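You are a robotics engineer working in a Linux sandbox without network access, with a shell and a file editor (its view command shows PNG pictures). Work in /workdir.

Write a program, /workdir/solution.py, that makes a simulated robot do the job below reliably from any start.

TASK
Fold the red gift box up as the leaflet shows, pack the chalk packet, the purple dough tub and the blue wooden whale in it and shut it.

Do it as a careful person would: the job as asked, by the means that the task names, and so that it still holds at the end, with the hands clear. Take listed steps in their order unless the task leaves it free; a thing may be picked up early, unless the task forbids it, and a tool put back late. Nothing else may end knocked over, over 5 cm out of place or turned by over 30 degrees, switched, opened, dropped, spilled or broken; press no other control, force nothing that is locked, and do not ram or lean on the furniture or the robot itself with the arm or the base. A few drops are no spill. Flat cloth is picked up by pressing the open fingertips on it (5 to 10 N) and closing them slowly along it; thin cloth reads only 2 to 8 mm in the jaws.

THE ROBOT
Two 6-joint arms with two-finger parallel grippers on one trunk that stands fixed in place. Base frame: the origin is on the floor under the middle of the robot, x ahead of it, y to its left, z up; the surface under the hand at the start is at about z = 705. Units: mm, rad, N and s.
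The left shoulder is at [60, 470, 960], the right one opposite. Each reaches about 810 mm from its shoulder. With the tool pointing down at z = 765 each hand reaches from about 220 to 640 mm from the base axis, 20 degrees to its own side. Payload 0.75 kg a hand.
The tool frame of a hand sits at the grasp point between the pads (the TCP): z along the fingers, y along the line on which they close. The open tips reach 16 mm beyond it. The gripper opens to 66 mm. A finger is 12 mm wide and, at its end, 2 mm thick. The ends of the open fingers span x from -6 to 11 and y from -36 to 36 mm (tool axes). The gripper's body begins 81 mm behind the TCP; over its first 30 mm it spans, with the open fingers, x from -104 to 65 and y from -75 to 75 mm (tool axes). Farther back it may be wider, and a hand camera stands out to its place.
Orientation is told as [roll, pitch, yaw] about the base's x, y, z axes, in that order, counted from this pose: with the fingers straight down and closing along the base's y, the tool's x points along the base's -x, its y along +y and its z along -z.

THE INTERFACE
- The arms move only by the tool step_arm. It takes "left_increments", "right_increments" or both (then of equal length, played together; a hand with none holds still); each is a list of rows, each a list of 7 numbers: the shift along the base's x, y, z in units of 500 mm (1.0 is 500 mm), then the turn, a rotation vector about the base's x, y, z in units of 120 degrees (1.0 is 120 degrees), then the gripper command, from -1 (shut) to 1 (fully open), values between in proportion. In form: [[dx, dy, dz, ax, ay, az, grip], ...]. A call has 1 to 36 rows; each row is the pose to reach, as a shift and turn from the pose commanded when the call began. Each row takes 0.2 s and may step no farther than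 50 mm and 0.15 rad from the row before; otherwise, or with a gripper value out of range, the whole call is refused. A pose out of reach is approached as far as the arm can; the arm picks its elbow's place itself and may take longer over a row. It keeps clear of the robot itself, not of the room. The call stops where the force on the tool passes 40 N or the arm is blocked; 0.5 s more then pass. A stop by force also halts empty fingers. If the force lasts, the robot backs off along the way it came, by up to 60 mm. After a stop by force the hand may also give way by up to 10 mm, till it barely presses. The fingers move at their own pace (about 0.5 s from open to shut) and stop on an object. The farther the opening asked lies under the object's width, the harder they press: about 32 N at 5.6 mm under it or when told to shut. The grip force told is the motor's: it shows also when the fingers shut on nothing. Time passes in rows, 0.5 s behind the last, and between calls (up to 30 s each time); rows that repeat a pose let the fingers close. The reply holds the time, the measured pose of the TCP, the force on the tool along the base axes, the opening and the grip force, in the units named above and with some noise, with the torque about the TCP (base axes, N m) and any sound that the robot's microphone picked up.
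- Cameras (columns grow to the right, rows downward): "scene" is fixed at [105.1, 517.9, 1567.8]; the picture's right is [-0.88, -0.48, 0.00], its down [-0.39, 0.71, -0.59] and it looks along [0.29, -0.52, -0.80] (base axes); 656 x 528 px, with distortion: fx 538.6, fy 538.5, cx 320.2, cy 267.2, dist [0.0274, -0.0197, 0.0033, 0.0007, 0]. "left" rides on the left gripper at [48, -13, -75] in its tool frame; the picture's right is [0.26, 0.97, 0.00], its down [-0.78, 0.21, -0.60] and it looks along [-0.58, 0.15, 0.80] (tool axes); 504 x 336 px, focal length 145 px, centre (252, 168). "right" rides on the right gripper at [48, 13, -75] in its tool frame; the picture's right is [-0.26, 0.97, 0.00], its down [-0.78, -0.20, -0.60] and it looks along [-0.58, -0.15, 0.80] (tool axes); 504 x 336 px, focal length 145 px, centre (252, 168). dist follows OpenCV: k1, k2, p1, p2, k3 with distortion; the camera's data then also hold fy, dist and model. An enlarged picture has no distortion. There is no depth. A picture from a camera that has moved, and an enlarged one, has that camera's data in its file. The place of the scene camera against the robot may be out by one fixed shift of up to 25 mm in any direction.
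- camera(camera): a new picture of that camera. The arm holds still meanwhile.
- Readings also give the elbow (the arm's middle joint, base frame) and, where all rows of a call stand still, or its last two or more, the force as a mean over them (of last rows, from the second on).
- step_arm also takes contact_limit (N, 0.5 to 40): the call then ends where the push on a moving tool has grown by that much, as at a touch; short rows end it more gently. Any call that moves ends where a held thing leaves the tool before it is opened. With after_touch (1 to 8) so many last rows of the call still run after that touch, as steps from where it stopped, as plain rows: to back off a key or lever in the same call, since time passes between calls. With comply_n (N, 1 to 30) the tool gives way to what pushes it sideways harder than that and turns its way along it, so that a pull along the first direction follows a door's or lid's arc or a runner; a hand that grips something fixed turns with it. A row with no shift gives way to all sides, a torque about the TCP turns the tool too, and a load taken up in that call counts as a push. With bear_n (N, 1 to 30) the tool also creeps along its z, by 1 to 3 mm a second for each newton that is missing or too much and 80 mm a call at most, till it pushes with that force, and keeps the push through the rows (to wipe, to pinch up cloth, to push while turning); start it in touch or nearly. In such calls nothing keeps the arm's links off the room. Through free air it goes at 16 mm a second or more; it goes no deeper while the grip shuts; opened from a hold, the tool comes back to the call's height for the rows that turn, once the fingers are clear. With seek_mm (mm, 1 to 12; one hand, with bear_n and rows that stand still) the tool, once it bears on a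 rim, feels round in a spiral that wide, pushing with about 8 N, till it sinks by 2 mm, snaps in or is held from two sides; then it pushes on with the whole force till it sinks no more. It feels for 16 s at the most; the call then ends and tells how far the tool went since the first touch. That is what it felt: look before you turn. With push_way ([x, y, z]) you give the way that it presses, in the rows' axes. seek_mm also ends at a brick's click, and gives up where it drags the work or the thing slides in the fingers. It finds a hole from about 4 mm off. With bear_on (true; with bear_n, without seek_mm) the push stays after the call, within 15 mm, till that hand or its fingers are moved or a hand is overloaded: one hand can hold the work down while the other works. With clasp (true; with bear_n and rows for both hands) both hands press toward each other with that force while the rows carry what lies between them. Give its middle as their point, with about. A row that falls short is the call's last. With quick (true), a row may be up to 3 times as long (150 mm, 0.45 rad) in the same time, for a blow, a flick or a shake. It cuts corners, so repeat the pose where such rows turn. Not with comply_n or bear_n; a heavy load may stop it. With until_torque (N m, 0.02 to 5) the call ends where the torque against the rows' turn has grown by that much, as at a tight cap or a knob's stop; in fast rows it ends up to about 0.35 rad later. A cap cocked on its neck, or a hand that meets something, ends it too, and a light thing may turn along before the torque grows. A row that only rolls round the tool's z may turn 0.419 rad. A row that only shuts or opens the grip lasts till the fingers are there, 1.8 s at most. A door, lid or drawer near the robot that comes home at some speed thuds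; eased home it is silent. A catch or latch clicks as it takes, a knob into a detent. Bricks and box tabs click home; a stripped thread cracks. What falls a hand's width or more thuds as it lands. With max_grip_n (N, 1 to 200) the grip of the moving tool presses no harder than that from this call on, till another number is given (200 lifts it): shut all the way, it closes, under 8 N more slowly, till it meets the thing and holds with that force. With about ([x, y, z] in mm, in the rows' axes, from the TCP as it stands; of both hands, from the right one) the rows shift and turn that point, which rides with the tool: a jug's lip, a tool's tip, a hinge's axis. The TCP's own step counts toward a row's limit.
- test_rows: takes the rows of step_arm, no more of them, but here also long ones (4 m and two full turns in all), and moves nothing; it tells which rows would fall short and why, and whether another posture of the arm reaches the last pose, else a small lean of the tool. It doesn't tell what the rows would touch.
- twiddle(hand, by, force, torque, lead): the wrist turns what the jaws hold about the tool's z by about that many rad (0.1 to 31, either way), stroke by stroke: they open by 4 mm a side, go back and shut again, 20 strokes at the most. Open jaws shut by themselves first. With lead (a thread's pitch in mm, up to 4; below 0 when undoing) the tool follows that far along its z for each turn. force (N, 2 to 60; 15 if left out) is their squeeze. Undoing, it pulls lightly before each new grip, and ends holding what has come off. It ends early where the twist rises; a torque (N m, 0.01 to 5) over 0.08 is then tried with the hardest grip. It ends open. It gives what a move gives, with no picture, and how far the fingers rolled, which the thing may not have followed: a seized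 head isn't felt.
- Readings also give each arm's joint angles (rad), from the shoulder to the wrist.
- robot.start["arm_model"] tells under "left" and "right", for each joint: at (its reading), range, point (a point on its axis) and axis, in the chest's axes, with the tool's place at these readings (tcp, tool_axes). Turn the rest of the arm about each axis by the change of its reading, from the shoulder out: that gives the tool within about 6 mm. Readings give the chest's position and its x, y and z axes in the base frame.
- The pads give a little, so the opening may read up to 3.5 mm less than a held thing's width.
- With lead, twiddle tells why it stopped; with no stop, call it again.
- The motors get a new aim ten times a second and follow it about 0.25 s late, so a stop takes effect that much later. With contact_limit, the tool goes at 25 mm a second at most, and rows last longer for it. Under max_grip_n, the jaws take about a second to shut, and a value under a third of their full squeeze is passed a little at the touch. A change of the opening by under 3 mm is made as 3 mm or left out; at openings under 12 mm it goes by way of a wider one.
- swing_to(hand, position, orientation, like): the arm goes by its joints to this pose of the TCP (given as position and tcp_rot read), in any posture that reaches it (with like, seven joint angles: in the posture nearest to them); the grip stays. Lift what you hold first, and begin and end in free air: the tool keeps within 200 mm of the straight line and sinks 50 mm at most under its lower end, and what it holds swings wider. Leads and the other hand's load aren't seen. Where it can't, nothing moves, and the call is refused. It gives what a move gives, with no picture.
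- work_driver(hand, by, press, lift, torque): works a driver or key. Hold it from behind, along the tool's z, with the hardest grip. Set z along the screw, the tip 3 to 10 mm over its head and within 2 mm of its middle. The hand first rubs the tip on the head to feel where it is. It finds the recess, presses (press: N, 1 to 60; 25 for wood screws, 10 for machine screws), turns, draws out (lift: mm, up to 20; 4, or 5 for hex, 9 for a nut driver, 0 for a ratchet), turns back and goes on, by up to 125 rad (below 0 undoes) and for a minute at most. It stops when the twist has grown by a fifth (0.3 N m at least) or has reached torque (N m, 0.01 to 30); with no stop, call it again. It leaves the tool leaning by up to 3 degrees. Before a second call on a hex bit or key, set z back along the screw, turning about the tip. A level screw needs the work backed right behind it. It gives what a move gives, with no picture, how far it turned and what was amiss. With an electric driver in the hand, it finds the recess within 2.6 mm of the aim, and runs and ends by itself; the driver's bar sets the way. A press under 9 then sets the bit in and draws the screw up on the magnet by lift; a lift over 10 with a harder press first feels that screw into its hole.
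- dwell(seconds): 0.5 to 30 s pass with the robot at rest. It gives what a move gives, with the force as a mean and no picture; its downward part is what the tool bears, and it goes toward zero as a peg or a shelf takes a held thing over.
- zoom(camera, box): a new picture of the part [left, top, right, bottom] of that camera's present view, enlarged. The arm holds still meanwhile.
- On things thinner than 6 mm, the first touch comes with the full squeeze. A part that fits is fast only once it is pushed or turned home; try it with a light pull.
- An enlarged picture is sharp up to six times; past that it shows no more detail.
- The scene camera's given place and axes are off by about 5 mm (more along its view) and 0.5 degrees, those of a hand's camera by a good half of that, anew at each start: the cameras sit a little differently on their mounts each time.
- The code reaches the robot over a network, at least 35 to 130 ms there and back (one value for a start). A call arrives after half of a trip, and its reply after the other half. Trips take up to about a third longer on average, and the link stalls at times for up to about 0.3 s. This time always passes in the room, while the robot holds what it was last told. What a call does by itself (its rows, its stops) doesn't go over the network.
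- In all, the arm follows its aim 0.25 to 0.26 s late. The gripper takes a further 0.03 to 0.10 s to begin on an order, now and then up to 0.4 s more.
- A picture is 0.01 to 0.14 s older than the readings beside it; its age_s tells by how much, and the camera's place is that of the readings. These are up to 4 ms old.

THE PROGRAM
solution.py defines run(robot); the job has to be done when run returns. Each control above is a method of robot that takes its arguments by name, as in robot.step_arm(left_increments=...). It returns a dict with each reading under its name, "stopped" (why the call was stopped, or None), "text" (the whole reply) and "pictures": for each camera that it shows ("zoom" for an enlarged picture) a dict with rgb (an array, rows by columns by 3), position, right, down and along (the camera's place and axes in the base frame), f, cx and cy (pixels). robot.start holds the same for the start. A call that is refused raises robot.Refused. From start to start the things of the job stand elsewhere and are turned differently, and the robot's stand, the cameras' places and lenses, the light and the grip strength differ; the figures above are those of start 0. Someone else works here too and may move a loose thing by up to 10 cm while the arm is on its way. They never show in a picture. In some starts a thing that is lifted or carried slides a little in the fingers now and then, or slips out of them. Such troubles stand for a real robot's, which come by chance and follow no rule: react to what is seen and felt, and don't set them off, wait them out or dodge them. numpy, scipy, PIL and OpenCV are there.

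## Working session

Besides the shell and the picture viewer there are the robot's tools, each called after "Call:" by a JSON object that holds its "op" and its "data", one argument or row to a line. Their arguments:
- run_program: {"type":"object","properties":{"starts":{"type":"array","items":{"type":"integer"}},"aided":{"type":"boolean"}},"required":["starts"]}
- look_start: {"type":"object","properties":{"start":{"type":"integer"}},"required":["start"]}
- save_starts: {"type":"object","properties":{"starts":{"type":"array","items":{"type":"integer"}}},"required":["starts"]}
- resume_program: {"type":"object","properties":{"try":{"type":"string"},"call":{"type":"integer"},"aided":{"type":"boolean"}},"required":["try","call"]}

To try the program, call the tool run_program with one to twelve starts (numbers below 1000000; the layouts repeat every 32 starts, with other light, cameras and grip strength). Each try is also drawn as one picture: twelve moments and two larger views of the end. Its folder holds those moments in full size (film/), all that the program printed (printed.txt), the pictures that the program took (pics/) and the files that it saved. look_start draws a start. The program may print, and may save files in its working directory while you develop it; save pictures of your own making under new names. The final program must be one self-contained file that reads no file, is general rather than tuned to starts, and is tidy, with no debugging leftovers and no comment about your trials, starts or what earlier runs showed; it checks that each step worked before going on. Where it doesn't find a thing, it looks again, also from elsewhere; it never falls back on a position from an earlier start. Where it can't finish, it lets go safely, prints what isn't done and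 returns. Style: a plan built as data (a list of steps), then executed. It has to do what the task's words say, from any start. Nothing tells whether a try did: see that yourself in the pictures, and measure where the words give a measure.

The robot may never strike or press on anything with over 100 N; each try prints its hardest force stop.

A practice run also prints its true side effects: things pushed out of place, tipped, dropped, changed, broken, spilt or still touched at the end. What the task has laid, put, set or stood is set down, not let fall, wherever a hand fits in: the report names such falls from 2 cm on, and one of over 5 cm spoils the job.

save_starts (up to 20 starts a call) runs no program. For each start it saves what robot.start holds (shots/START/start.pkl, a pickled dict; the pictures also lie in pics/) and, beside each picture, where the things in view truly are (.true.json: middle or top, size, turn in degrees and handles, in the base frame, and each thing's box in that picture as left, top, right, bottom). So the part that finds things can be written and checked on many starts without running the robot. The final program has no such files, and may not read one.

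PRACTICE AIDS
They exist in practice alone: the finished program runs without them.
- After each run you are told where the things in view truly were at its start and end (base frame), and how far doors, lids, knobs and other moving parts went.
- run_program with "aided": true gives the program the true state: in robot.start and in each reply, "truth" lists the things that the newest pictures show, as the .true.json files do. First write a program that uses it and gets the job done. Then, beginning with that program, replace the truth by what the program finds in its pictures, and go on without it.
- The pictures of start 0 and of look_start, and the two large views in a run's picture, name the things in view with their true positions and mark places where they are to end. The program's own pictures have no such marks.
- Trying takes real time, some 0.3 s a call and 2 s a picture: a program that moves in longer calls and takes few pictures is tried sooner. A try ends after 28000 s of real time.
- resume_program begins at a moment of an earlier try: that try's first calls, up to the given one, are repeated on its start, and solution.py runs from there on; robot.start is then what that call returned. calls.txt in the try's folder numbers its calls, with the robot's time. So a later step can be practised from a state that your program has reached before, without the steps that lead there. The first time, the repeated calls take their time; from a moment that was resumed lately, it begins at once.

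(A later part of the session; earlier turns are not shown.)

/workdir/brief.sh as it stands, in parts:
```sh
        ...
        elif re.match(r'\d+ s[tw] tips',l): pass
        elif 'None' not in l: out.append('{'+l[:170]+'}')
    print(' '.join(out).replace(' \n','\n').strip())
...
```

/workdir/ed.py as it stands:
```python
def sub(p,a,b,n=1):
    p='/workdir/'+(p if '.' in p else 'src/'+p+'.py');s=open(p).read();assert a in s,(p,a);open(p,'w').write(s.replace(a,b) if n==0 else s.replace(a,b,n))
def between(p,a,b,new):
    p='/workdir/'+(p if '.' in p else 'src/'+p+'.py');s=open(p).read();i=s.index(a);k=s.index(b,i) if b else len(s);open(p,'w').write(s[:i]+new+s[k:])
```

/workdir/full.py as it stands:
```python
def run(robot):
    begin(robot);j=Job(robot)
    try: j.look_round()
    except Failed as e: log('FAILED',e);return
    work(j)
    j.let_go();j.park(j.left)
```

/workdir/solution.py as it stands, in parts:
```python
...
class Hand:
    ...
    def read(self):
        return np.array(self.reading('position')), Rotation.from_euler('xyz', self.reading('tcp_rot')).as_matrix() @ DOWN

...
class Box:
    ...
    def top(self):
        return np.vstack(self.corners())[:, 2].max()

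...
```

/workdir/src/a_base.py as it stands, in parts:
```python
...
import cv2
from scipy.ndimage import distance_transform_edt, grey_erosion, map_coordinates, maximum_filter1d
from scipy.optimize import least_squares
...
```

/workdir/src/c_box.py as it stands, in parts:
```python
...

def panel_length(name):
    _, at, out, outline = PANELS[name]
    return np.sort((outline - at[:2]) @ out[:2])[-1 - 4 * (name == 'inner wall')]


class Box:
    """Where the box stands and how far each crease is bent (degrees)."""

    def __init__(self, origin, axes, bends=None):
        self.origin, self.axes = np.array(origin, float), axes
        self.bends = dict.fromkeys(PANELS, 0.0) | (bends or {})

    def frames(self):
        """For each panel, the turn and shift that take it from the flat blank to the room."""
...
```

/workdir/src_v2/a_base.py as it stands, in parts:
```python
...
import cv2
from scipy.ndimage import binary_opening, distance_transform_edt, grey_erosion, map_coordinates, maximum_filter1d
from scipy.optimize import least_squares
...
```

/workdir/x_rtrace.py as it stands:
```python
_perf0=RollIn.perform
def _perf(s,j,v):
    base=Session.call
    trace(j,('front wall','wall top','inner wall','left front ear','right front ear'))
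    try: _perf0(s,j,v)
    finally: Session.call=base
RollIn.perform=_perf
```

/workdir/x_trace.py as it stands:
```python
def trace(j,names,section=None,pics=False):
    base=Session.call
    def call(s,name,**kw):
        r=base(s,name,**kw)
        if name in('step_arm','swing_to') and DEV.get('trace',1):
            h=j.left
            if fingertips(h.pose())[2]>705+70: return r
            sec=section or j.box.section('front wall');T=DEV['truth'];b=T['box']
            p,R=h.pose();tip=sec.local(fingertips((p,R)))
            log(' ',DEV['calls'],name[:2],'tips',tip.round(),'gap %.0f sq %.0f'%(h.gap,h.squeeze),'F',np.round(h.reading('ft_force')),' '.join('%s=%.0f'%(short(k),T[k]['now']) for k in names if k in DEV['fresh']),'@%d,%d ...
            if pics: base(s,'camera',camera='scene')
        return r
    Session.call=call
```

Call:
{"op": "run_program", "data": {
  "starts": [21,6,10,13,4,27],
  "aided": true
}}

```text
start 21: the program crashed; ended at 96 s after 64 calls; force stops 0; side effects: none; picture: runs/101_start21/film.png
truly, at the start (base frame, mm): red gift box middle [464.0, 389.0, 706.0], turned 176.0 degrees; chalk packet middle [569.0, -102.0, 720.0], turned -81.0 degrees; red gift box inside top [464.0, 388.0, 708.0], turned 176.0 degrees; purple dough tub middle [484.0, -118.0, 725.0], turned -86.0 degrees; blue wooden whale middle [400.0, -109.0, 720.0], turned -94.0 degrees; tray of presents middle [483.0, -108.0, 712.0], turned -86.0 degrees; red gift box lid middle [451.0, 191.0, 706.0], turned to 0.0 degrees (shut 90.0, open 0.0); red gift box right lid wing middle [344.0, 195.0, 706.0], turned to 0.0 degrees (shut 90.0, open 0.0); red gift box back wall middle [457.0, 287.0, 706.0], turned to -0.0 degrees (shut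 90.0, open 0.0); red gift box lid flap middle [444.0, 98.0, 706.0], turned to 0.0 degrees (shut 90.0, open 0.0); red gift box right back ear middle [341.0, 296.0, 706.0], turned to 0.0 degrees (shut 90.0, open 0.0); red gift box left lid wing middle [557.0, 180.0, 706.0], turned to 0.0 degrees (shut 90.0, open 0.0); red gift box left back ear middle [574.0, 280.0, 706.0], turned to 0.0 degrees (shut 90.0, open 0.0); red gift box right side middle [348.0, 397.0, 706.0], turned to 0.0 degrees (shut 90.0, open 0.0); middle birch drawer middle [481.0, -178.0, 591.0], slid to 0.0 (shut 0.0, open 304.0); blue cylinder block middle [708.0, -93.0, 724.0], turned -73.0 degrees
truly, at the end (base frame, mm): red gift box middle [464.0, 389.0, 706.0], turned 176.0 degrees; chalk packet middle [569.0, -102.0, 720.0], turned -81.0 degrees; red gift box inside top [464.0, 388.0, 708.0], turned 176.0 degrees; purple dough tub middle [484.0, -118.0, 725.0], turned -86.0 degrees; blue wooden whale middle [400.0, -109.0, 720.0], turned -94.0 degrees; red gift box right front ear middle [355.0, 500.0, 706.0], turned to -0.0 degrees (shut 90.0, open 0.0); red gift box right side middle [348.0, 397.0, 706.0], turned to 0.0 degrees (shut 90.0, open 0.0); red gift box wall top middle [473.0, 520.0, 706.0], turned to -0.0 degrees (shut 90.0, open 0.0); red gift box front wall middle [471.0, 491.0, 706.0], turned to -0.0 degrees (shut 90.0, open 0.0); red gift box inner wall middle [475.0, 549.0, 706.0], turned to -0.0 degrees (shut 90.0, open 0.0); tray of presents middle [483.0, -108.0, 712.0], turned -86.0 degrees; red gift box right back ear middle [341.0, 296.0, 706.0], turned to 0.0 degrees (shut 90.0, open 0.0); red gift box back wall middle [457.0, 287.0, 706.0], turned to -0.0 degrees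 (shut 90.0, open 0.0); red gift box left front ear middle [588.0, 484.0, 706.0], turned to -0.0 degrees (shut 90.0, open 0.0); green hexagon block middle [708.0, -199.0, 724.0], turned -39.0 degrees; blue cylinder block middle [708.0, -93.0, 724.0], turned -73.0 degrees
truly, parts that move: red gift box lid turns from 90 (shut) to 0 (open) degrees: 0 at the start, 0 to 0 on the way, 0 at the end; red gift box right lid wing turns from 90 (shut) to 0 (open) degrees: 0 at the start, 0 to 0 on the way, 0 at the end; red gift box back wall turns from 90 (shut) to 0 (open) degrees: -0 at the start, -0 to -0 on the way, -0 at the end; red gift box lid flap turns from 90 (shut) to 0 (open) degrees: 0 at the start, 0 to 0 on the way, 0 at the end; red gift box right back ear turns from 90 (shut) to 0 (open) degrees: 0 at the start, 0 to 0 on the way, 0 at the end; red gift box left lid wing turns from 90 (shut) to 0 (open) degrees: 0 at the start, 0 to 0 on the way, 0 at the end; red gift box left back ear turns from 90 (shut) to 0 (open) degrees: 0 at the start, 0 to 0 on the way, 0 at the end; red gift box right side turns from 90 (shut) to 0 (open) degrees: 0 at the start, 0 to 0 on the way, 0 at the end
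Traceback (most recent call last):
  File "solution.py", line 2144, in run
    try: j.look_round()
         ~~~~~~~~~~~~^^
  File "solution.py", line 1945, in look_round
    self.room = Room(cams + [self.right.arm.camera(picture) for picture in pictures + more], self.box, tray)
                ~~~~^^^^^^^^^^^^^^^^^^^^^^^^^^^^^^^^^^^^^^^^^^^^^^^^^^^^^^^^^^^^^^^^^^^^^^^^^^^^^^^^^^^^^^^^
  File "solution.py", line 894, in __init__
    height = 40.0 * binary_opening(standing, np.ones((3, 3)))
                    ^^^^^^^^^^^^^^
NameError: name 'binary_opening' is not defined

start 6: the program crashed; ended at 97 s after 64 calls; force stops 0; side effects: none; picture: runs/101_start6/film.png
truly, at the start (base frame, mm): red gift box middle [481.0, 361.0, 706.0], turned -170.0 degrees; chalk packet middle [570.0, -90.0, 720.0], turned -94.0 degrees; red gift box inside top [481.0, 360.0, 708.0], turned -170.0 degrees; purple dough tub middle [483.0, -87.0, 725.0], turned -99.0 degrees; blue wooden whale middle [403.0, -59.0, 720.0], turned -107.0 degrees; tray of presents middle [485.0, -77.0, 712.0], turned -99.0 degrees; red gift box back wall middle [499.0, 260.0, 706.0], turned to -0.0 degrees (shut 90.0, open 0.0); red gift box right side middle [366.0, 341.0, 706.0], turned to 0.0 degrees (shut 90.0, open 0.0); red gift box right back ear middle [383.0, 241.0, 706.0], turned to 0.0 degrees (shut 90.0, open 0.0); red gift box front wall middle [464.0, 462.0, 706.0], turned to -0.0 degrees (shut 90.0, open 0.0); red gift box right front ear middle [348.0, 442.0, 706.0], turned to -0.0 degrees (shut 90.0, open 0.0); red gift box left side middle [597.0, 381.0, 706.0], turned to 0.0 degrees (shut 90.0, open 0.0); red gift box lid middle [515.0, 165.0, 706.0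], turned to 0.0 degrees (shut 90.0, open 0.0); red gift box left back ear middle [614.0, 281.0, 706.0], turned to 0.0 degrees (shut 90.0, open 0.0); red gift box wall top middle [459.0, 490.0, 706.0], turned to -0.0 degrees (shut 90.0, open 0.0); red gift box right lid wing middle [411.0, 144.0, 706.0], turned to 0.0 degrees (shut 90.0, open 0.0)
truly, at the end (base frame, mm): red gift box middle [481.0, 361.0, 706.0], turned -170.0 degrees; chalk packet middle [570.0, -90.0, 720.0], turned -94.0 degrees; red gift box inside top [481.0, 360.0, 708.0], turned -170.0 degrees; purple dough tub middle [483.0, -87.0, 725.0], turned -99.0 degrees; blue wooden whale middle [403.0, -59.0, 720.0], turned -107.0 degrees; red gift box right front ear middle [348.0, 442.0, 706.0], turned to -0.0 degrees (shut 90.0, open 0.0); red gift box inner wall middle [454.0, 518.0, 706.0], turned to -0.0 degrees (shut 90.0, open 0.0); red gift box wall top middle [459.0, 490.0, 706.0], turned to -0.0 degrees (shut 90.0, open 0.0); red gift box front wall middle [464.0, 462.0, 706.0], turned to -0.0 degrees (shut 90.0, open 0.0); tray of presents middle [485.0, -77.0, 712.0], turned -99.0 degrees; red gift box right side middle [366.0, 341.0, 706.0], turned to 0.0 degrees (shut 90.0, open 0.0); red gift box left front ear middle [579.0, 482.0, 706.0], turned to -0.0 degrees (shut 90.0, open 0.0); red gift box lid flap middle [531.0, 74.0, 706.0], turned to 0.0 degrees (shut 90.0, open 0.0); red gift box right back ear middle [383.0, 241.0, 706.0], turned to 0.0 degrees (shut 90.0, open 0.0); green hexagon block middle [708.0, -149.0, 724.0], turned -39.0 degrees; red gift box left side middle [597.0, 381.0, 706.0], turned to 0.0 degrees (shut 90.0, open 0.0)
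truly, parts that move: red gift box back wall turns from 90 (shut) to 0 (open) degrees: -0 at the start, -0 to -0 on the way, -0 at the end; red gift box right side turns from 90 (shut) to 0 (open) degrees: 0 at the start, 0 to 0 on the way, 0 at the end; red gift box right back ear turns from 90 (shut) to 0 (open) degrees: 0 at the start, 0 to 0 on the way, 0 at the end; red gift box front wall turns from 90 (shut) to 0 (open) degrees: -0 at the start, -0 to -0 on the way, -0 at the end; red gift box right front ear turns from 90 (shut) to 0 (open) degrees: -0 at the start, -0 to -0 on the way, -0 at the end; red gift box left side turns from 90 (shut) to 0 (open) degrees: 0 at the start, 0 to 0 on the way, 0 at the end; red gift box lid turns from 90 (shut) to 0 (open) degrees: 0 at the start, 0 to 0 on the way, 0 at the end; red gift box left back ear turns from 90 (shut) to 0 (open) degrees: 0 at the start, 0 to 0 on the way, 0 at the end
Traceback (most recent call last):
  File "solution.py", line 2144, in run
    try: j.look_round()
         ~~~~~~~~~~~~^^
  File "solution.py", line 1945, in look_round
    self.room = Room(cams + [self.right.arm.camera(picture) for picture in pictures + more], self.box, tray)
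                ~~~~^^^^^^^^^^^^^^^^^^^^^^^^^^^^^^^^^^^^^^^^^^^^^^^^^^^^^^^^^^^^^^^^^^^^^^^^^^^^^^^^^^^^^^^^
  File "solution.py", line 894, in __init__
    height = 40.0 * binary_opening(standing, np.ones((3, 3)))
                    ^^^^^^^^^^^^^^
NameError: name 'binary_opening' is not defined

start 10: the program crashed; ended at 94 s after 66 calls; force stops 0; side effects: none; picture: runs/101_start10/film.png
truly, at the start (base frame, mm): red gift box middle [314.0, 355.0, 706.0], turned -158.0 degrees; chalk packet middle [242.0, -60.0, 720.0], turned 103.0 degrees; red gift box inside top [315.0, 353.0, 708.0], turned -158.0 degrees; purple dough tub middle [326.0, -38.0, 725.0], turned 98.0 degrees; blue wooden whale middle [411.0, -42.0, 720.0], turned 90.0 degrees; tray of presents middle [327.0, -48.0, 712.0], turned 98.0 degrees; red gift box right lid wing middle [292.0, 127.0, 706.0], turned to 0.0 degrees (shut 90.0, open 0.0); red gift box lid flap middle [424.0, 85.0, 706.0], turned to 0.0 degrees (shut 90.0, open 0.0); red gift box lid middle [389.0, 170.0, 706.0], turned to 0.0 degrees (shut 90.0, open 0.0); red gift box right back ear middle [244.0, 216.0, 706.0], turned to 0.0 degrees (shut 90.0, open 0.0); gift box leaflet middle [616.0, 423.0, 838.0], turned -81.0 degrees; red gift box left front ear middle [384.0, 494.0, 706.0], turned to -0.0 degrees (shut 90.0, open 0.0); red gift box left side middle [422.0, 399.0, 706.0], turned to 0.0 degrees (shut 90.0, open 0.0); red gift box back wall middle [352.0, 260.0, 706.0], turned to -0.0 degrees (shut 90.0, open 0.0); red gift box front wall middle [275.0, 450.0, 706.0], turned to -0.0 degrees (shut 90.0, open 0.0); blue stacking ring middle [535.0, 80.0, 714.0], turned -90.0 degrees
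truly, at the end (base frame, mm): red gift box middle [314.0, 355.0, 706.0], turned -158.0 degrees; chalk packet middle [242.0, -60.0, 720.0], turned 103.0 degrees; red gift box inside top [315.0, 353.0, 708.0], turned -158.0 degrees; purple dough tub middle [326.0, -38.0, 725.0], turned 98.0 degrees; blue wooden whale middle [411.0, -42.0, 720.0], turned 90.0 degrees; red gift box left front ear middle [384.0, 494.0, 706.0], turned to -0.0 degrees (shut 90.0, open 0.0); red gift box wall top middle [264.0, 476.0, 706.0], turned to -0.0 degrees (shut 90.0, open 0.0); red gift box inner wall middle [254.0, 503.0, 706.0], turned to 0.0 degrees (shut 90.0, open 0.0); red gift box front wall middle [275.0, 450.0, 706.0], turned to -0.0 degrees (shut 90.0, open 0.0); red gift box left side middle [422.0, 399.0, 706.0], turned to 0.0 degrees (shut 90.0, open 0.0); tray of presents middle [327.0, -48.0, 712.0], turned 98.0 degrees; red gift box right front ear middle [167.0, 406.0, 706.0], turned to -0.0 degrees (shut 90.0, open 0.0); gift box leaflet middle [616.0, 423.0, 838.0], turned -81.0 degrees; red gift box right side middle [205.0, 311.0, 706.0], turned to 0.0 degrees (shut 90.0, open 0.0); red gift box lid flap middle [424.0, 85.0, 706.0], turned to 0.0 degrees (shut 90.0, open 0.0); red gift box left back ear middle [461.0, 305.0, 706.0], turned to 0.0 degrees (shut 90.0, open 0.0)
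truly, parts that move: red gift box right lid wing turns from 90 (shut) to 0 (open) degrees: 0 at the start, 0 to 0 on the way, 0 at the end; red gift box lid flap turns from 90 (shut) to 0 (open) degrees: 0 at the start, 0 to 0 on the way, 0 at the end; red gift box lid turns from 90 (shut) to 0 (open) degrees: 0 at the start, 0 to 0 on the way, 0 at the end; red gift box right back ear turns from 90 (shut) to 0 (open) degrees: 0 at the start, 0 to 0 on the way, 0 at the end; red gift box left front ear turns from 90 (shut) to 0 (open) degrees: -0 at the start, -0 to -0 on the way, -0 at the end; red gift box left side turns from 90 (shut) to 0 (open) degrees: 0 at the start, 0 to 0 on the way, 0 at the end; red gift box back wall turns from 90 (shut) to 0 (open) degrees: -0 at the start, -0 to -0 on the way, -0 at the end; red gift box front wall turns from 90 (shut) to 0 (open) degrees: -0 at the start, -0 to -0 on the way, -0 at the end
Traceback (most recent call last):
  File "solution.py", line 2144, in run
    try: j.look_round()
         ~~~~~~~~~~~~^^
  File "solution.py", line 1945, in look_round
    self.room = Room(cams + [self.right.arm.camera(picture) for picture in pictures + more], self.box, tray)
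                ~~~~^^^^^^^^^^^^^^^^^^^^^^^^^^^^^^^^^^^^^^^^^^^^^^^^^^^^^^^^^^^^^^^^^^^^^^^^^^^^^^^^^^^^^^^^
  File "solution.py", line 894, in __init__
    height = 40.0 * binary_opening(standing, np.ones((3, 3)))
                    ^^^^^^^^^^^^^^
NameError: name 'binary_opening' is not defined

start 13: the program crashed; ended at 105 s after 70 calls; force stops 0; side effects: none; picture: runs/101_start13/film.png
truly, at the start (base frame, mm): red gift box middle [520.0, 326.0, 706.0], turned 168.0 degrees; chalk packet middle [618.0, -125.0, 720.0], turned -88.0 degrees; red gift box inside top [520.0, 324.0, 708.0], turned 168.0 degrees; purple dough tub middle [531.0, -131.0, 725.0], turned -93.0 degrees; blue wooden whale middle [449.0, -111.0, 720.0], turned -101.0 degrees; red gift box right back ear middle [385.0, 250.0, 706.0], turned to 0.0 degrees (shut 90.0, open 0.0); red gift box right lid wing middle [374.0, 150.0, 706.0], turned to 0.0 degrees (shut 90.0, open 0.0); red gift box right side middle [405.0, 350.0, 706.0], turned to 0.0 degrees (shut 90.0, open 0.0); red gift box back wall middle [499.0, 226.0, 706.0], turned to -0.0 degrees (shut 90.0, open 0.0); red gift box lid middle [479.0, 131.0, 706.0], turned to -0.0 degrees (shut 90.0, open 0.0); red gift box lid flap middle [460.0, 41.0, 706.0], turned to 0.0 degrees (shut 90.0, open 0.0); tray of presents middle [532.0, -121.0, 712.0], turned -93.0 degrees; red gift box right front ear middle [426.0, 450.0, 706.0], turned to -0.0 degrees (shut 90.0, open 0.0); red gift box front wall middle [541.0, 426.0, 706.0], turned to -0.0 degrees (shut 90.0, open 0.0); red gift box left back ear middle [614.0, 203.0, 706.0], turned to 0.0 degrees (shut 90.0, open 0.0); red gift box left lid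 wing middle [583.0, 106.0, 706.0], turned to 0.0 degrees (shut 90.0, open 0.0)
truly, at the end (base frame, mm): red gift box middle [520.0, 326.0, 706.0], turned 168.0 degrees; chalk packet middle [618.0, -125.0, 720.0], turned -88.0 degrees; red gift box inside top [520.0, 324.0, 708.0], turned 168.0 degrees; purple dough tub middle [531.0, -131.0, 725.0], turned -93.0 degrees; blue wooden whale middle [449.0, -111.0, 720.0], turned -101.0 degrees; red gift box right front ear middle [426.0, 450.0, 706.0], turned to -0.0 degrees (shut 90.0, open 0.0); tray of presents middle [532.0, -121.0, 712.0], turned -93.0 degrees; red gift box right side middle [405.0, 350.0, 706.0], turned to 0.0 degrees (shut 90.0, open 0.0); red gift box wall top middle [547.0, 454.0, 706.0], turned to -0.0 degrees (shut 90.0, open 0.0); red gift box inner wall middle [553.0, 482.0, 706.0], turned to -0.0 degrees (shut 90.0, open 0.0); red gift box front wall middle [541.0, 426.0, 706.0], turned to -0.0 degrees (shut 90.0, open 0.0); red gift box right back ear middle [385.0, 250.0, 706.0], turned to 0.0 degrees (shut 90.0, open 0.0); red gift box lid flap middle [460.0, 41.0, 706.0], turned to 0.0 degrees (shut 90.0, open 0.0); green hexagon block middle [758.0, -199.0, 724.0], turned -39.0 degrees; blue cylinder block middle [758.0, -93.0, 724.0], turned -73.0 degrees; glockenspiel mallet middle [662.0, -370.0, 713.0], turned -90.0 degrees
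truly, parts that move: red gift box right back ear turns from 90 (shut) to 0 (open) degrees: 0 at the start, 0 to 0 on the way, 0 at the end; red gift box right lid wing turns from 90 (shut) to 0 (open) degrees: 0 at the start, 0 to 0 on the way, 0 at the end; red gift box right side turns from 90 (shut) to 0 (open) degrees: 0 at the start, 0 to 0 on the way, 0 at the end; red gift box back wall turns from 90 (shut) to 0 (open) degrees: -0 at the start, -0 to -0 on the way, -0 at the end; red gift box lid turns from 90 (shut) to 0 (open) degrees: -0 at the start, -0 to -0 on the way, -0 at the end; red gift box lid flap turns from 90 (shut) to 0 (open) degrees: 0 at the start, 0 to 0 on the way, 0 at the end; red gift box right front ear turns from 90 (shut) to 0 (open) degrees: -0 at the start, -0 to -0 on the way, -0 at the end; red gift box front wall turns from 90 (shut) to 0 (open) degrees: -0 at the start, -0 to -0 on the way, -0 at the end
Traceback (most recent call last):
  File "solution.py", line 2144, in run
    try: j.look_round()
         ~~~~~~~~~~~~^^
  File "solution.py", line 1945, in look_round
    self.room = Room(cams + [self.right.arm.camera(picture) for picture in pictures + more], self.box, tray)
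                ~~~~^^^^^^^^^^^^^^^^^^^^^^^^^^^^^^^^^^^^^^^^^^^^^^^^^^^^^^^^^^^^^^^^^^^^^^^^^^^^^^^^^^^^^^^^
  File "solution.py", line 894, in __init__
    height = 40.0 * binary_opening(standing, np.ones((3, 3)))
                    ^^^^^^^^^^^^^^
NameError: name 'binary_opening' is not defined

start 4: the program crashed; ended at 92 s after 64 calls; force stops 0; side effects: none; picture: runs/101_start4/film.png
truly, at the start (base frame, mm): red gift box middle [451.0, 312.0, 706.0], turned -17.0 degrees; chalk packet middle [596.0, -128.0, 720.0], turned -86.0 degrees; red gift box inside top [451.0, 313.0, 708.0], turned -17.0 degrees; purple dough tub middle [510.0, -137.0, 725.0], turned -91.0 degrees; blue wooden whale middle [427.0, -120.0, 720.0], turned -99.0 degrees; red gift box wall top middle [412.0, 186.0, 706.0], turned to -0.0 degrees (shut 90.0, open 0.0); red gift box inner wall middle [403.0, 159.0, 706.0], turned to -0.0 degrees (shut 90.0, open 0.0); red gift box front wall middle [421.0, 214.0, 706.0], turned to -0.0 degrees (shut 90.0, open 0.0); red gift box left front ear middle [309.0, 248.0, 706.0], turned to -0.0 degrees (shut 90.0, open 0.0); red gift box right front ear middle [532.0, 179.0, 706.0], turned to -0.0 degrees (shut 90.0, open 0.0); red gift box left side middle [339.0, 346.0, 706.0], turned to -0.0 degrees (shut 90.0, open 0.0); tray of presents middle [510.0, -127.0, 712.0], turned -91.0 degrees; red gift box right side middle [563.0, 277.0, 706.0], turned to 0.0 degrees (shut 90.0, open 0.0); red gift box back wall middle [481.0, 409.0, 706.0], turned to -0.0 degrees (shut 90.0, open 0.0); red gift box left back ear middle [369.0, 443.0, 706.0], turned to 0.0 degrees (shut 90.0, open 0.0); red gift box right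 back ear middle [593.0, 374.0, 706.0], turned to 0.0 degrees (shut 90.0, open 0.0)
truly, at the end (base frame, mm): red gift box middle [451.0, 312.0, 706.0], turned -17.0 degrees; chalk packet middle [596.0, -128.0, 720.0], turned -86.0 degrees; red gift box inside top [451.0, 313.0, 708.0], turned -17.0 degrees; purple dough tub middle [510.0, -137.0, 725.0], turned -91.0 degrees; blue wooden whale middle [427.0, -120.0, 720.0], turned -99.0 degrees; red gift box left lid wing middle [409.0, 536.0, 706.0], turned to 0.0 degrees (shut 90.0, open 0.0); red gift box left back ear middle [369.0, 443.0, 706.0], turned to 0.0 degrees (shut 90.0, open 0.0); tray of presents middle [510.0, -127.0, 712.0], turned -91.0 degrees; red gift box left side middle [339.0, 346.0, 706.0], turned to -0.0 degrees (shut 90.0, open 0.0); red gift box lid middle [510.0, 502.0, 706.0], turned to 0.0 degrees (shut 90.0, open 0.0); red gift box back wall middle [481.0, 409.0, 706.0], turned to -0.0 degrees (shut 90.0, open 0.0); red gift box lid flap middle [538.0, 590.0, 706.0], turned to 0.0 degrees (shut 90.0, open 0.0); green hexagon block middle [708.0, -199.0, 724.0], turned -39.0 degrees; blue cylinder block middle [708.0, -93.0, 724.0], turned -73.0 degrees; yellow triangle block middle [735.0, -143.0, 724.0], turned -56.0 degrees; red gift box left front ear middle [309.0, 248.0, 706.0], turned to -0.0 degrees (shut 90.0, open 0.0)
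truly, parts that move: red gift box wall top turns from 90 (shut) to 0 (open) degrees: -0 at the start, -0 to -0 on the way, -0 at the end; red gift box inner wall turns from 90 (shut) to 0 (open) degrees: -0 at the start, -0 to -0 on the way, -0 at the end; red gift box front wall turns from 90 (shut) to 0 (open) degrees: -0 at the start, -0 to -0 on the way, -0 at the end; red gift box left front ear turns from 90 (shut) to 0 (open) degrees: -0 at the start, -0 to -0 on the way, -0 at the end; red gift box right front ear turns from 90 (shut) to 0 (open) degrees: -0 at the start, -0 to -0 on the way, -0 at the end; red gift box left side turns from 90 (shut) to 0 (open) degrees: -0 at the start, -0 to -0 on the way, -0 at the end; red gift box right side turns from 90 (shut) to 0 (open) degrees: 0 at the start, 0 to 0 on the way, 0 at the end; red gift box back wall turns from 90 (shut) to 0 (open) degrees: -0 at the start, -0 to -0 on the way, -0 at the end
Traceback (most recent call last):
  File "solution.py", line 2144, in run
    try: j.look_round()
         ~~~~~~~~~~~~^^
  File "solution.py", line 1945, in look_round
    self.room = Room(cams + [self.right.arm.camera(picture) for picture in pictures + more], self.box, tray)
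                ~~~~^^^^^^^^^^^^^^^^^^^^^^^^^^^^^^^^^^^^^^^^^^^^^^^^^^^^^^^^^^^^^^^^^^^^^^^^^^^^^^^^^^^^^^^^
  File "solution.py", line 894, in __init__
    height = 40.0 * binary_opening(standing, np.ones((3, 3)))
                    ^^^^^^^^^^^^^^
NameError: name 'binary_opening' is not defined

start 27: the program crashed; ended at 94 s after 64 calls; force stops 0; side effects: none; picture: runs/101_start27/film.png
truly, at the start (base frame, mm): red gift box middle [463.0, 394.0, 706.0], turned -179.0 degrees; chalk packet middle [521.0, -107.0, 720.0], turned -94.0 degrees; red gift box inside top [463.0, 393.0, 708.0], turned -179.0 degrees; purple dough tub middle [435.0, -104.0, 725.0], turned -99.0 degrees; blue wooden whale middle [355.0, -77.0, 720.0], turned -107.0 degrees; red gift box right back ear middle [349.0, 290.0, 706.0], turned to 0.0 degrees (shut 90.0, open 0.0); red gift box right lid wing middle [361.0, 190.0, 706.0], turned to 0.0 degrees (shut 90.0, open 0.0); red gift box back wall middle [465.0, 292.0, 706.0], turned to -0.0 degrees (shut 90.0, open 0.0); red gift box lid middle [467.0, 195.0, 706.0], turned to 0.0 degrees (shut 90.0, open 0.0); red gift box right side middle [346.0, 392.0, 706.0], turned to 0.0 degrees (shut 90.0, open 0.0); tray of presents middle [436.0, -94.0, 712.0], turned -99.0 degrees; red gift box lid flap middle [469.0, 103.0, 706.0], turned to 0.0 degrees (shut 90.0, open 0.0); red gift box left lid wing middle [574.0, 194.0, 706.0], turned to 0.0 degrees (shut 90.0, open 0.0); red gift box left back ear middle [582.0, 295.0, 706.0], turned to 0.0 degrees (shut 90.0, open 0.0); red gift box left side middle [581.0, 397.0, 706.0], turned to 0.0 degrees (shut 90.0, open 0.0); red gift box right front ear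 middle [344.0, 494.0, 706.0], turned to -0.0 degrees (shut 90.0, open 0.0)
truly, at the end (base frame, mm): red gift box middle [463.0, 394.0, 706.0], turned -179.0 degrees; chalk packet middle [521.0, -107.0, 720.0], turned -94.0 degrees; red gift box inside top [463.0, 393.0, 708.0], turned -179.0 degrees; purple dough tub middle [435.0, -104.0, 725.0], turned -99.0 degrees; blue wooden whale middle [355.0, -77.0, 720.0], turned -107.0 degrees; red gift box right front ear middle [344.0, 494.0, 706.0], turned to -0.0 degrees (shut 90.0, open 0.0); red gift box right side middle [346.0, 392.0, 706.0], turned to 0.0 degrees (shut 90.0, open 0.0); red gift box wall top middle [461.0, 525.0, 706.0], turned to -0.0 degrees (shut 90.0, open 0.0); red gift box front wall middle [461.0, 497.0, 706.0], turned to -0.0 degrees (shut 90.0, open 0.0); red gift box inner wall middle [460.0, 554.0, 706.0], turned to -0.0 degrees (shut 90.0, open 0.0); tray of presents middle [436.0, -94.0, 712.0], turned -99.0 degrees; red gift box right back ear middle [349.0, 290.0, 706.0], turned to 0.0 degrees (shut 90.0, open 0.0); red gift box left front ear middle [578.0, 499.0, 706.0], turned to -0.0 degrees (shut 90.0, open 0.0); red gift box back wall middle [465.0, 292.0, 706.0], turned to -0.0 degrees (shut 90.0, open 0.0); blue cylinder block middle [658.0, -93.0, 724.0], turned -73.0 degrees; green hexagon block middle [658.0, -199.0, 724.0], turned -39.0 degrees
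truly, parts that move: red gift box right back ear turns from 90 (shut) to 0 (open) degrees: 0 at the start, 0 to 0 on the way, 0 at the end; red gift box right lid wing turns from 90 (shut) to 0 (open) degrees: 0 at the start, 0 to 0 on the way, 0 at the end; red gift box back wall turns from 90 (shut) to 0 (open) degrees: -0 at the start, -0 to -0 on the way, -0 at the end; red gift box lid turns from 90 (shut) to 0 (open) degrees: 0 at the start, 0 to 0 on the way, 0 at the end; red gift box right side turns from 90 (shut) to 0 (open) degrees: 0 at the start, 0 to 0 on the way, 0 at the end; red gift box lid flap turns from 90 (shut) to 0 (open) degrees: 0 at the start, 0 to 0 on the way, 0 at the end; red gift box left lid wing turns from 90 (shut) to 0 (open) degrees: 0 at the start, 0 to 0 on the way, 0 at the end; red gift box left back ear turns from 90 (shut) to 0 (open) degrees: 0 at the start, 0 to 0 on the way, 0 at the end
Traceback (most recent call last):
  File "solution.py", line 2144, in run
    try: j.look_round()
         ~~~~~~~~~~~~^^
  File "solution.py", line 1945, in look_round
    self.room = Room(cams + [self.right.arm.camera(picture) for picture in pictures + more], self.box, tray)
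                ~~~~^^^^^^^^^^^^^^^^^^^^^^^^^^^^^^^^^^^^^^^^^^^^^^^^^^^^^^^^^^^^^^^^^^^^^^^^^^^^^^^^^^^^^^^^
  File "solution.py", line 894, in __init__
    height = 40.0 * binary_opening(standing, np.ones((3, 3)))
                    ^^^^^^^^^^^^^^
NameError: name 'binary_opening' is not defined
```

```bash
cd /workdir; sed -i "s/elif 'None' not in l: out.append/elif re.match(r'\\\\d+ s[tw] tips',l): pass\n        elif 'None' not in l: out.append/" brief.sh; ./brief.sh 101
```

```text
#### 101_start10

PRINTED ['    height = 40.0 * binary_opening(standing, np.ones((3, 3)))', '                    ^^^^^^^^^^^^^^', "NameError: name 'binary_opening' is not defined"]
#### 101_start13

PRINTED ['    height = 40.0 * binary_opening(standing, np.ones((3, 3)))', '                    ^^^^^^^^^^^^^^', "NameError: name 'binary_opening' is not defined"]
#### 101_start21

PRINTED ['    height = 40.0 * binary_opening(standing, np.ones((3, 3)))', '                    ^^^^^^^^^^^^^^', "NameError: name 'binary_opening' is not defined"]
#### 101_start27

PRINTED ['    height = 40.0 * binary_opening(standing, np.ones((3, 3)))', '                    ^^^^^^^^^^^^^^', "NameError: name 'binary_opening' is not defined"]
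#### 101_start4

PRINTED ['    height = 40.0 * binary_opening(standing, np.ones((3, 3)))', '                    ^^^^^^^^^^^^^^', "NameError: name 'binary_opening' is not defined"]
#### 101_start6

PRINTED ['    height = 40.0 * binary_opening(standing, np.ones((3, 3)))', '                    ^^^^^^^^^^^^^^', "NameError: name 'binary_opening' is not defined"]
```

```bash
cd /workdir && python3 - <<'P'
from ed import sub
sub('src/a_base.py','from scipy.ndimage import distance','from scipy.ndimage import binary_opening, distance')
P
cat > chk.py <<'P'
import sys,ast,builtins,symtable
src=open(sys.argv[1]).read();top=symtable.symtable(src,'s','exec')
defined={s.get_name() for s in top.get_symbols() if s.is_assigned() or s.is_imported() or s.is_namespace()}|set(dir(builtins))
used=set()
def walk(t):
    for s in t.get_symbols():
        if s.is_referenced() and (s.is_global() or t is top):
            used.add(s.get_name())
            if s.get_name() not in defined: print('UNDEFINED',s.get_name(),'in',t.get_name())
    for c in t.get_children(): walk(c)
walk(top)
if len(sys.argv)>2:
    print('unused',sorted(defined-set(dir(builtins))-used))
    tree=ast.parse(src);attrs={n.attr for n in ast.walk(tree) if isinstance(n,ast.Attribute)}
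    print('unused methods',[f.name for c in ast.walk(tree) if isinstance(c,ast.ClassDef) for f in c.body if isinstance(f,ast.FunctionDef) and f.name not in attrs and f.name[:2]!='__'])
P
echo 'python3 chk.py solution.py' >> mk.sh; cat src/*.py > /tmp/final.py; python3 chk.py /tmp/final.py 1; ./mk.sh x_trace.py x_rtrace.py full.py
```

```text
UNDEFINED self in top
unused ['panel_length', 'run']
unused methods []
UNDEFINED self in top
```

```bash
cd /workdir && sed -i "s/if s.get_name() not in defined:/if s.get_name() not in defined|{'self'}:/" chk.py && python3 - <<'P'
import re
f='src/c_box.py';s=open(f).read();a=s.index('def panel_length');b=s.index('class Box:');open(f,'w').write(s[:a]+s[b:])
P
./mk.sh x_trace.py x_rtrace.py full.py
```

```text
(no output)
```

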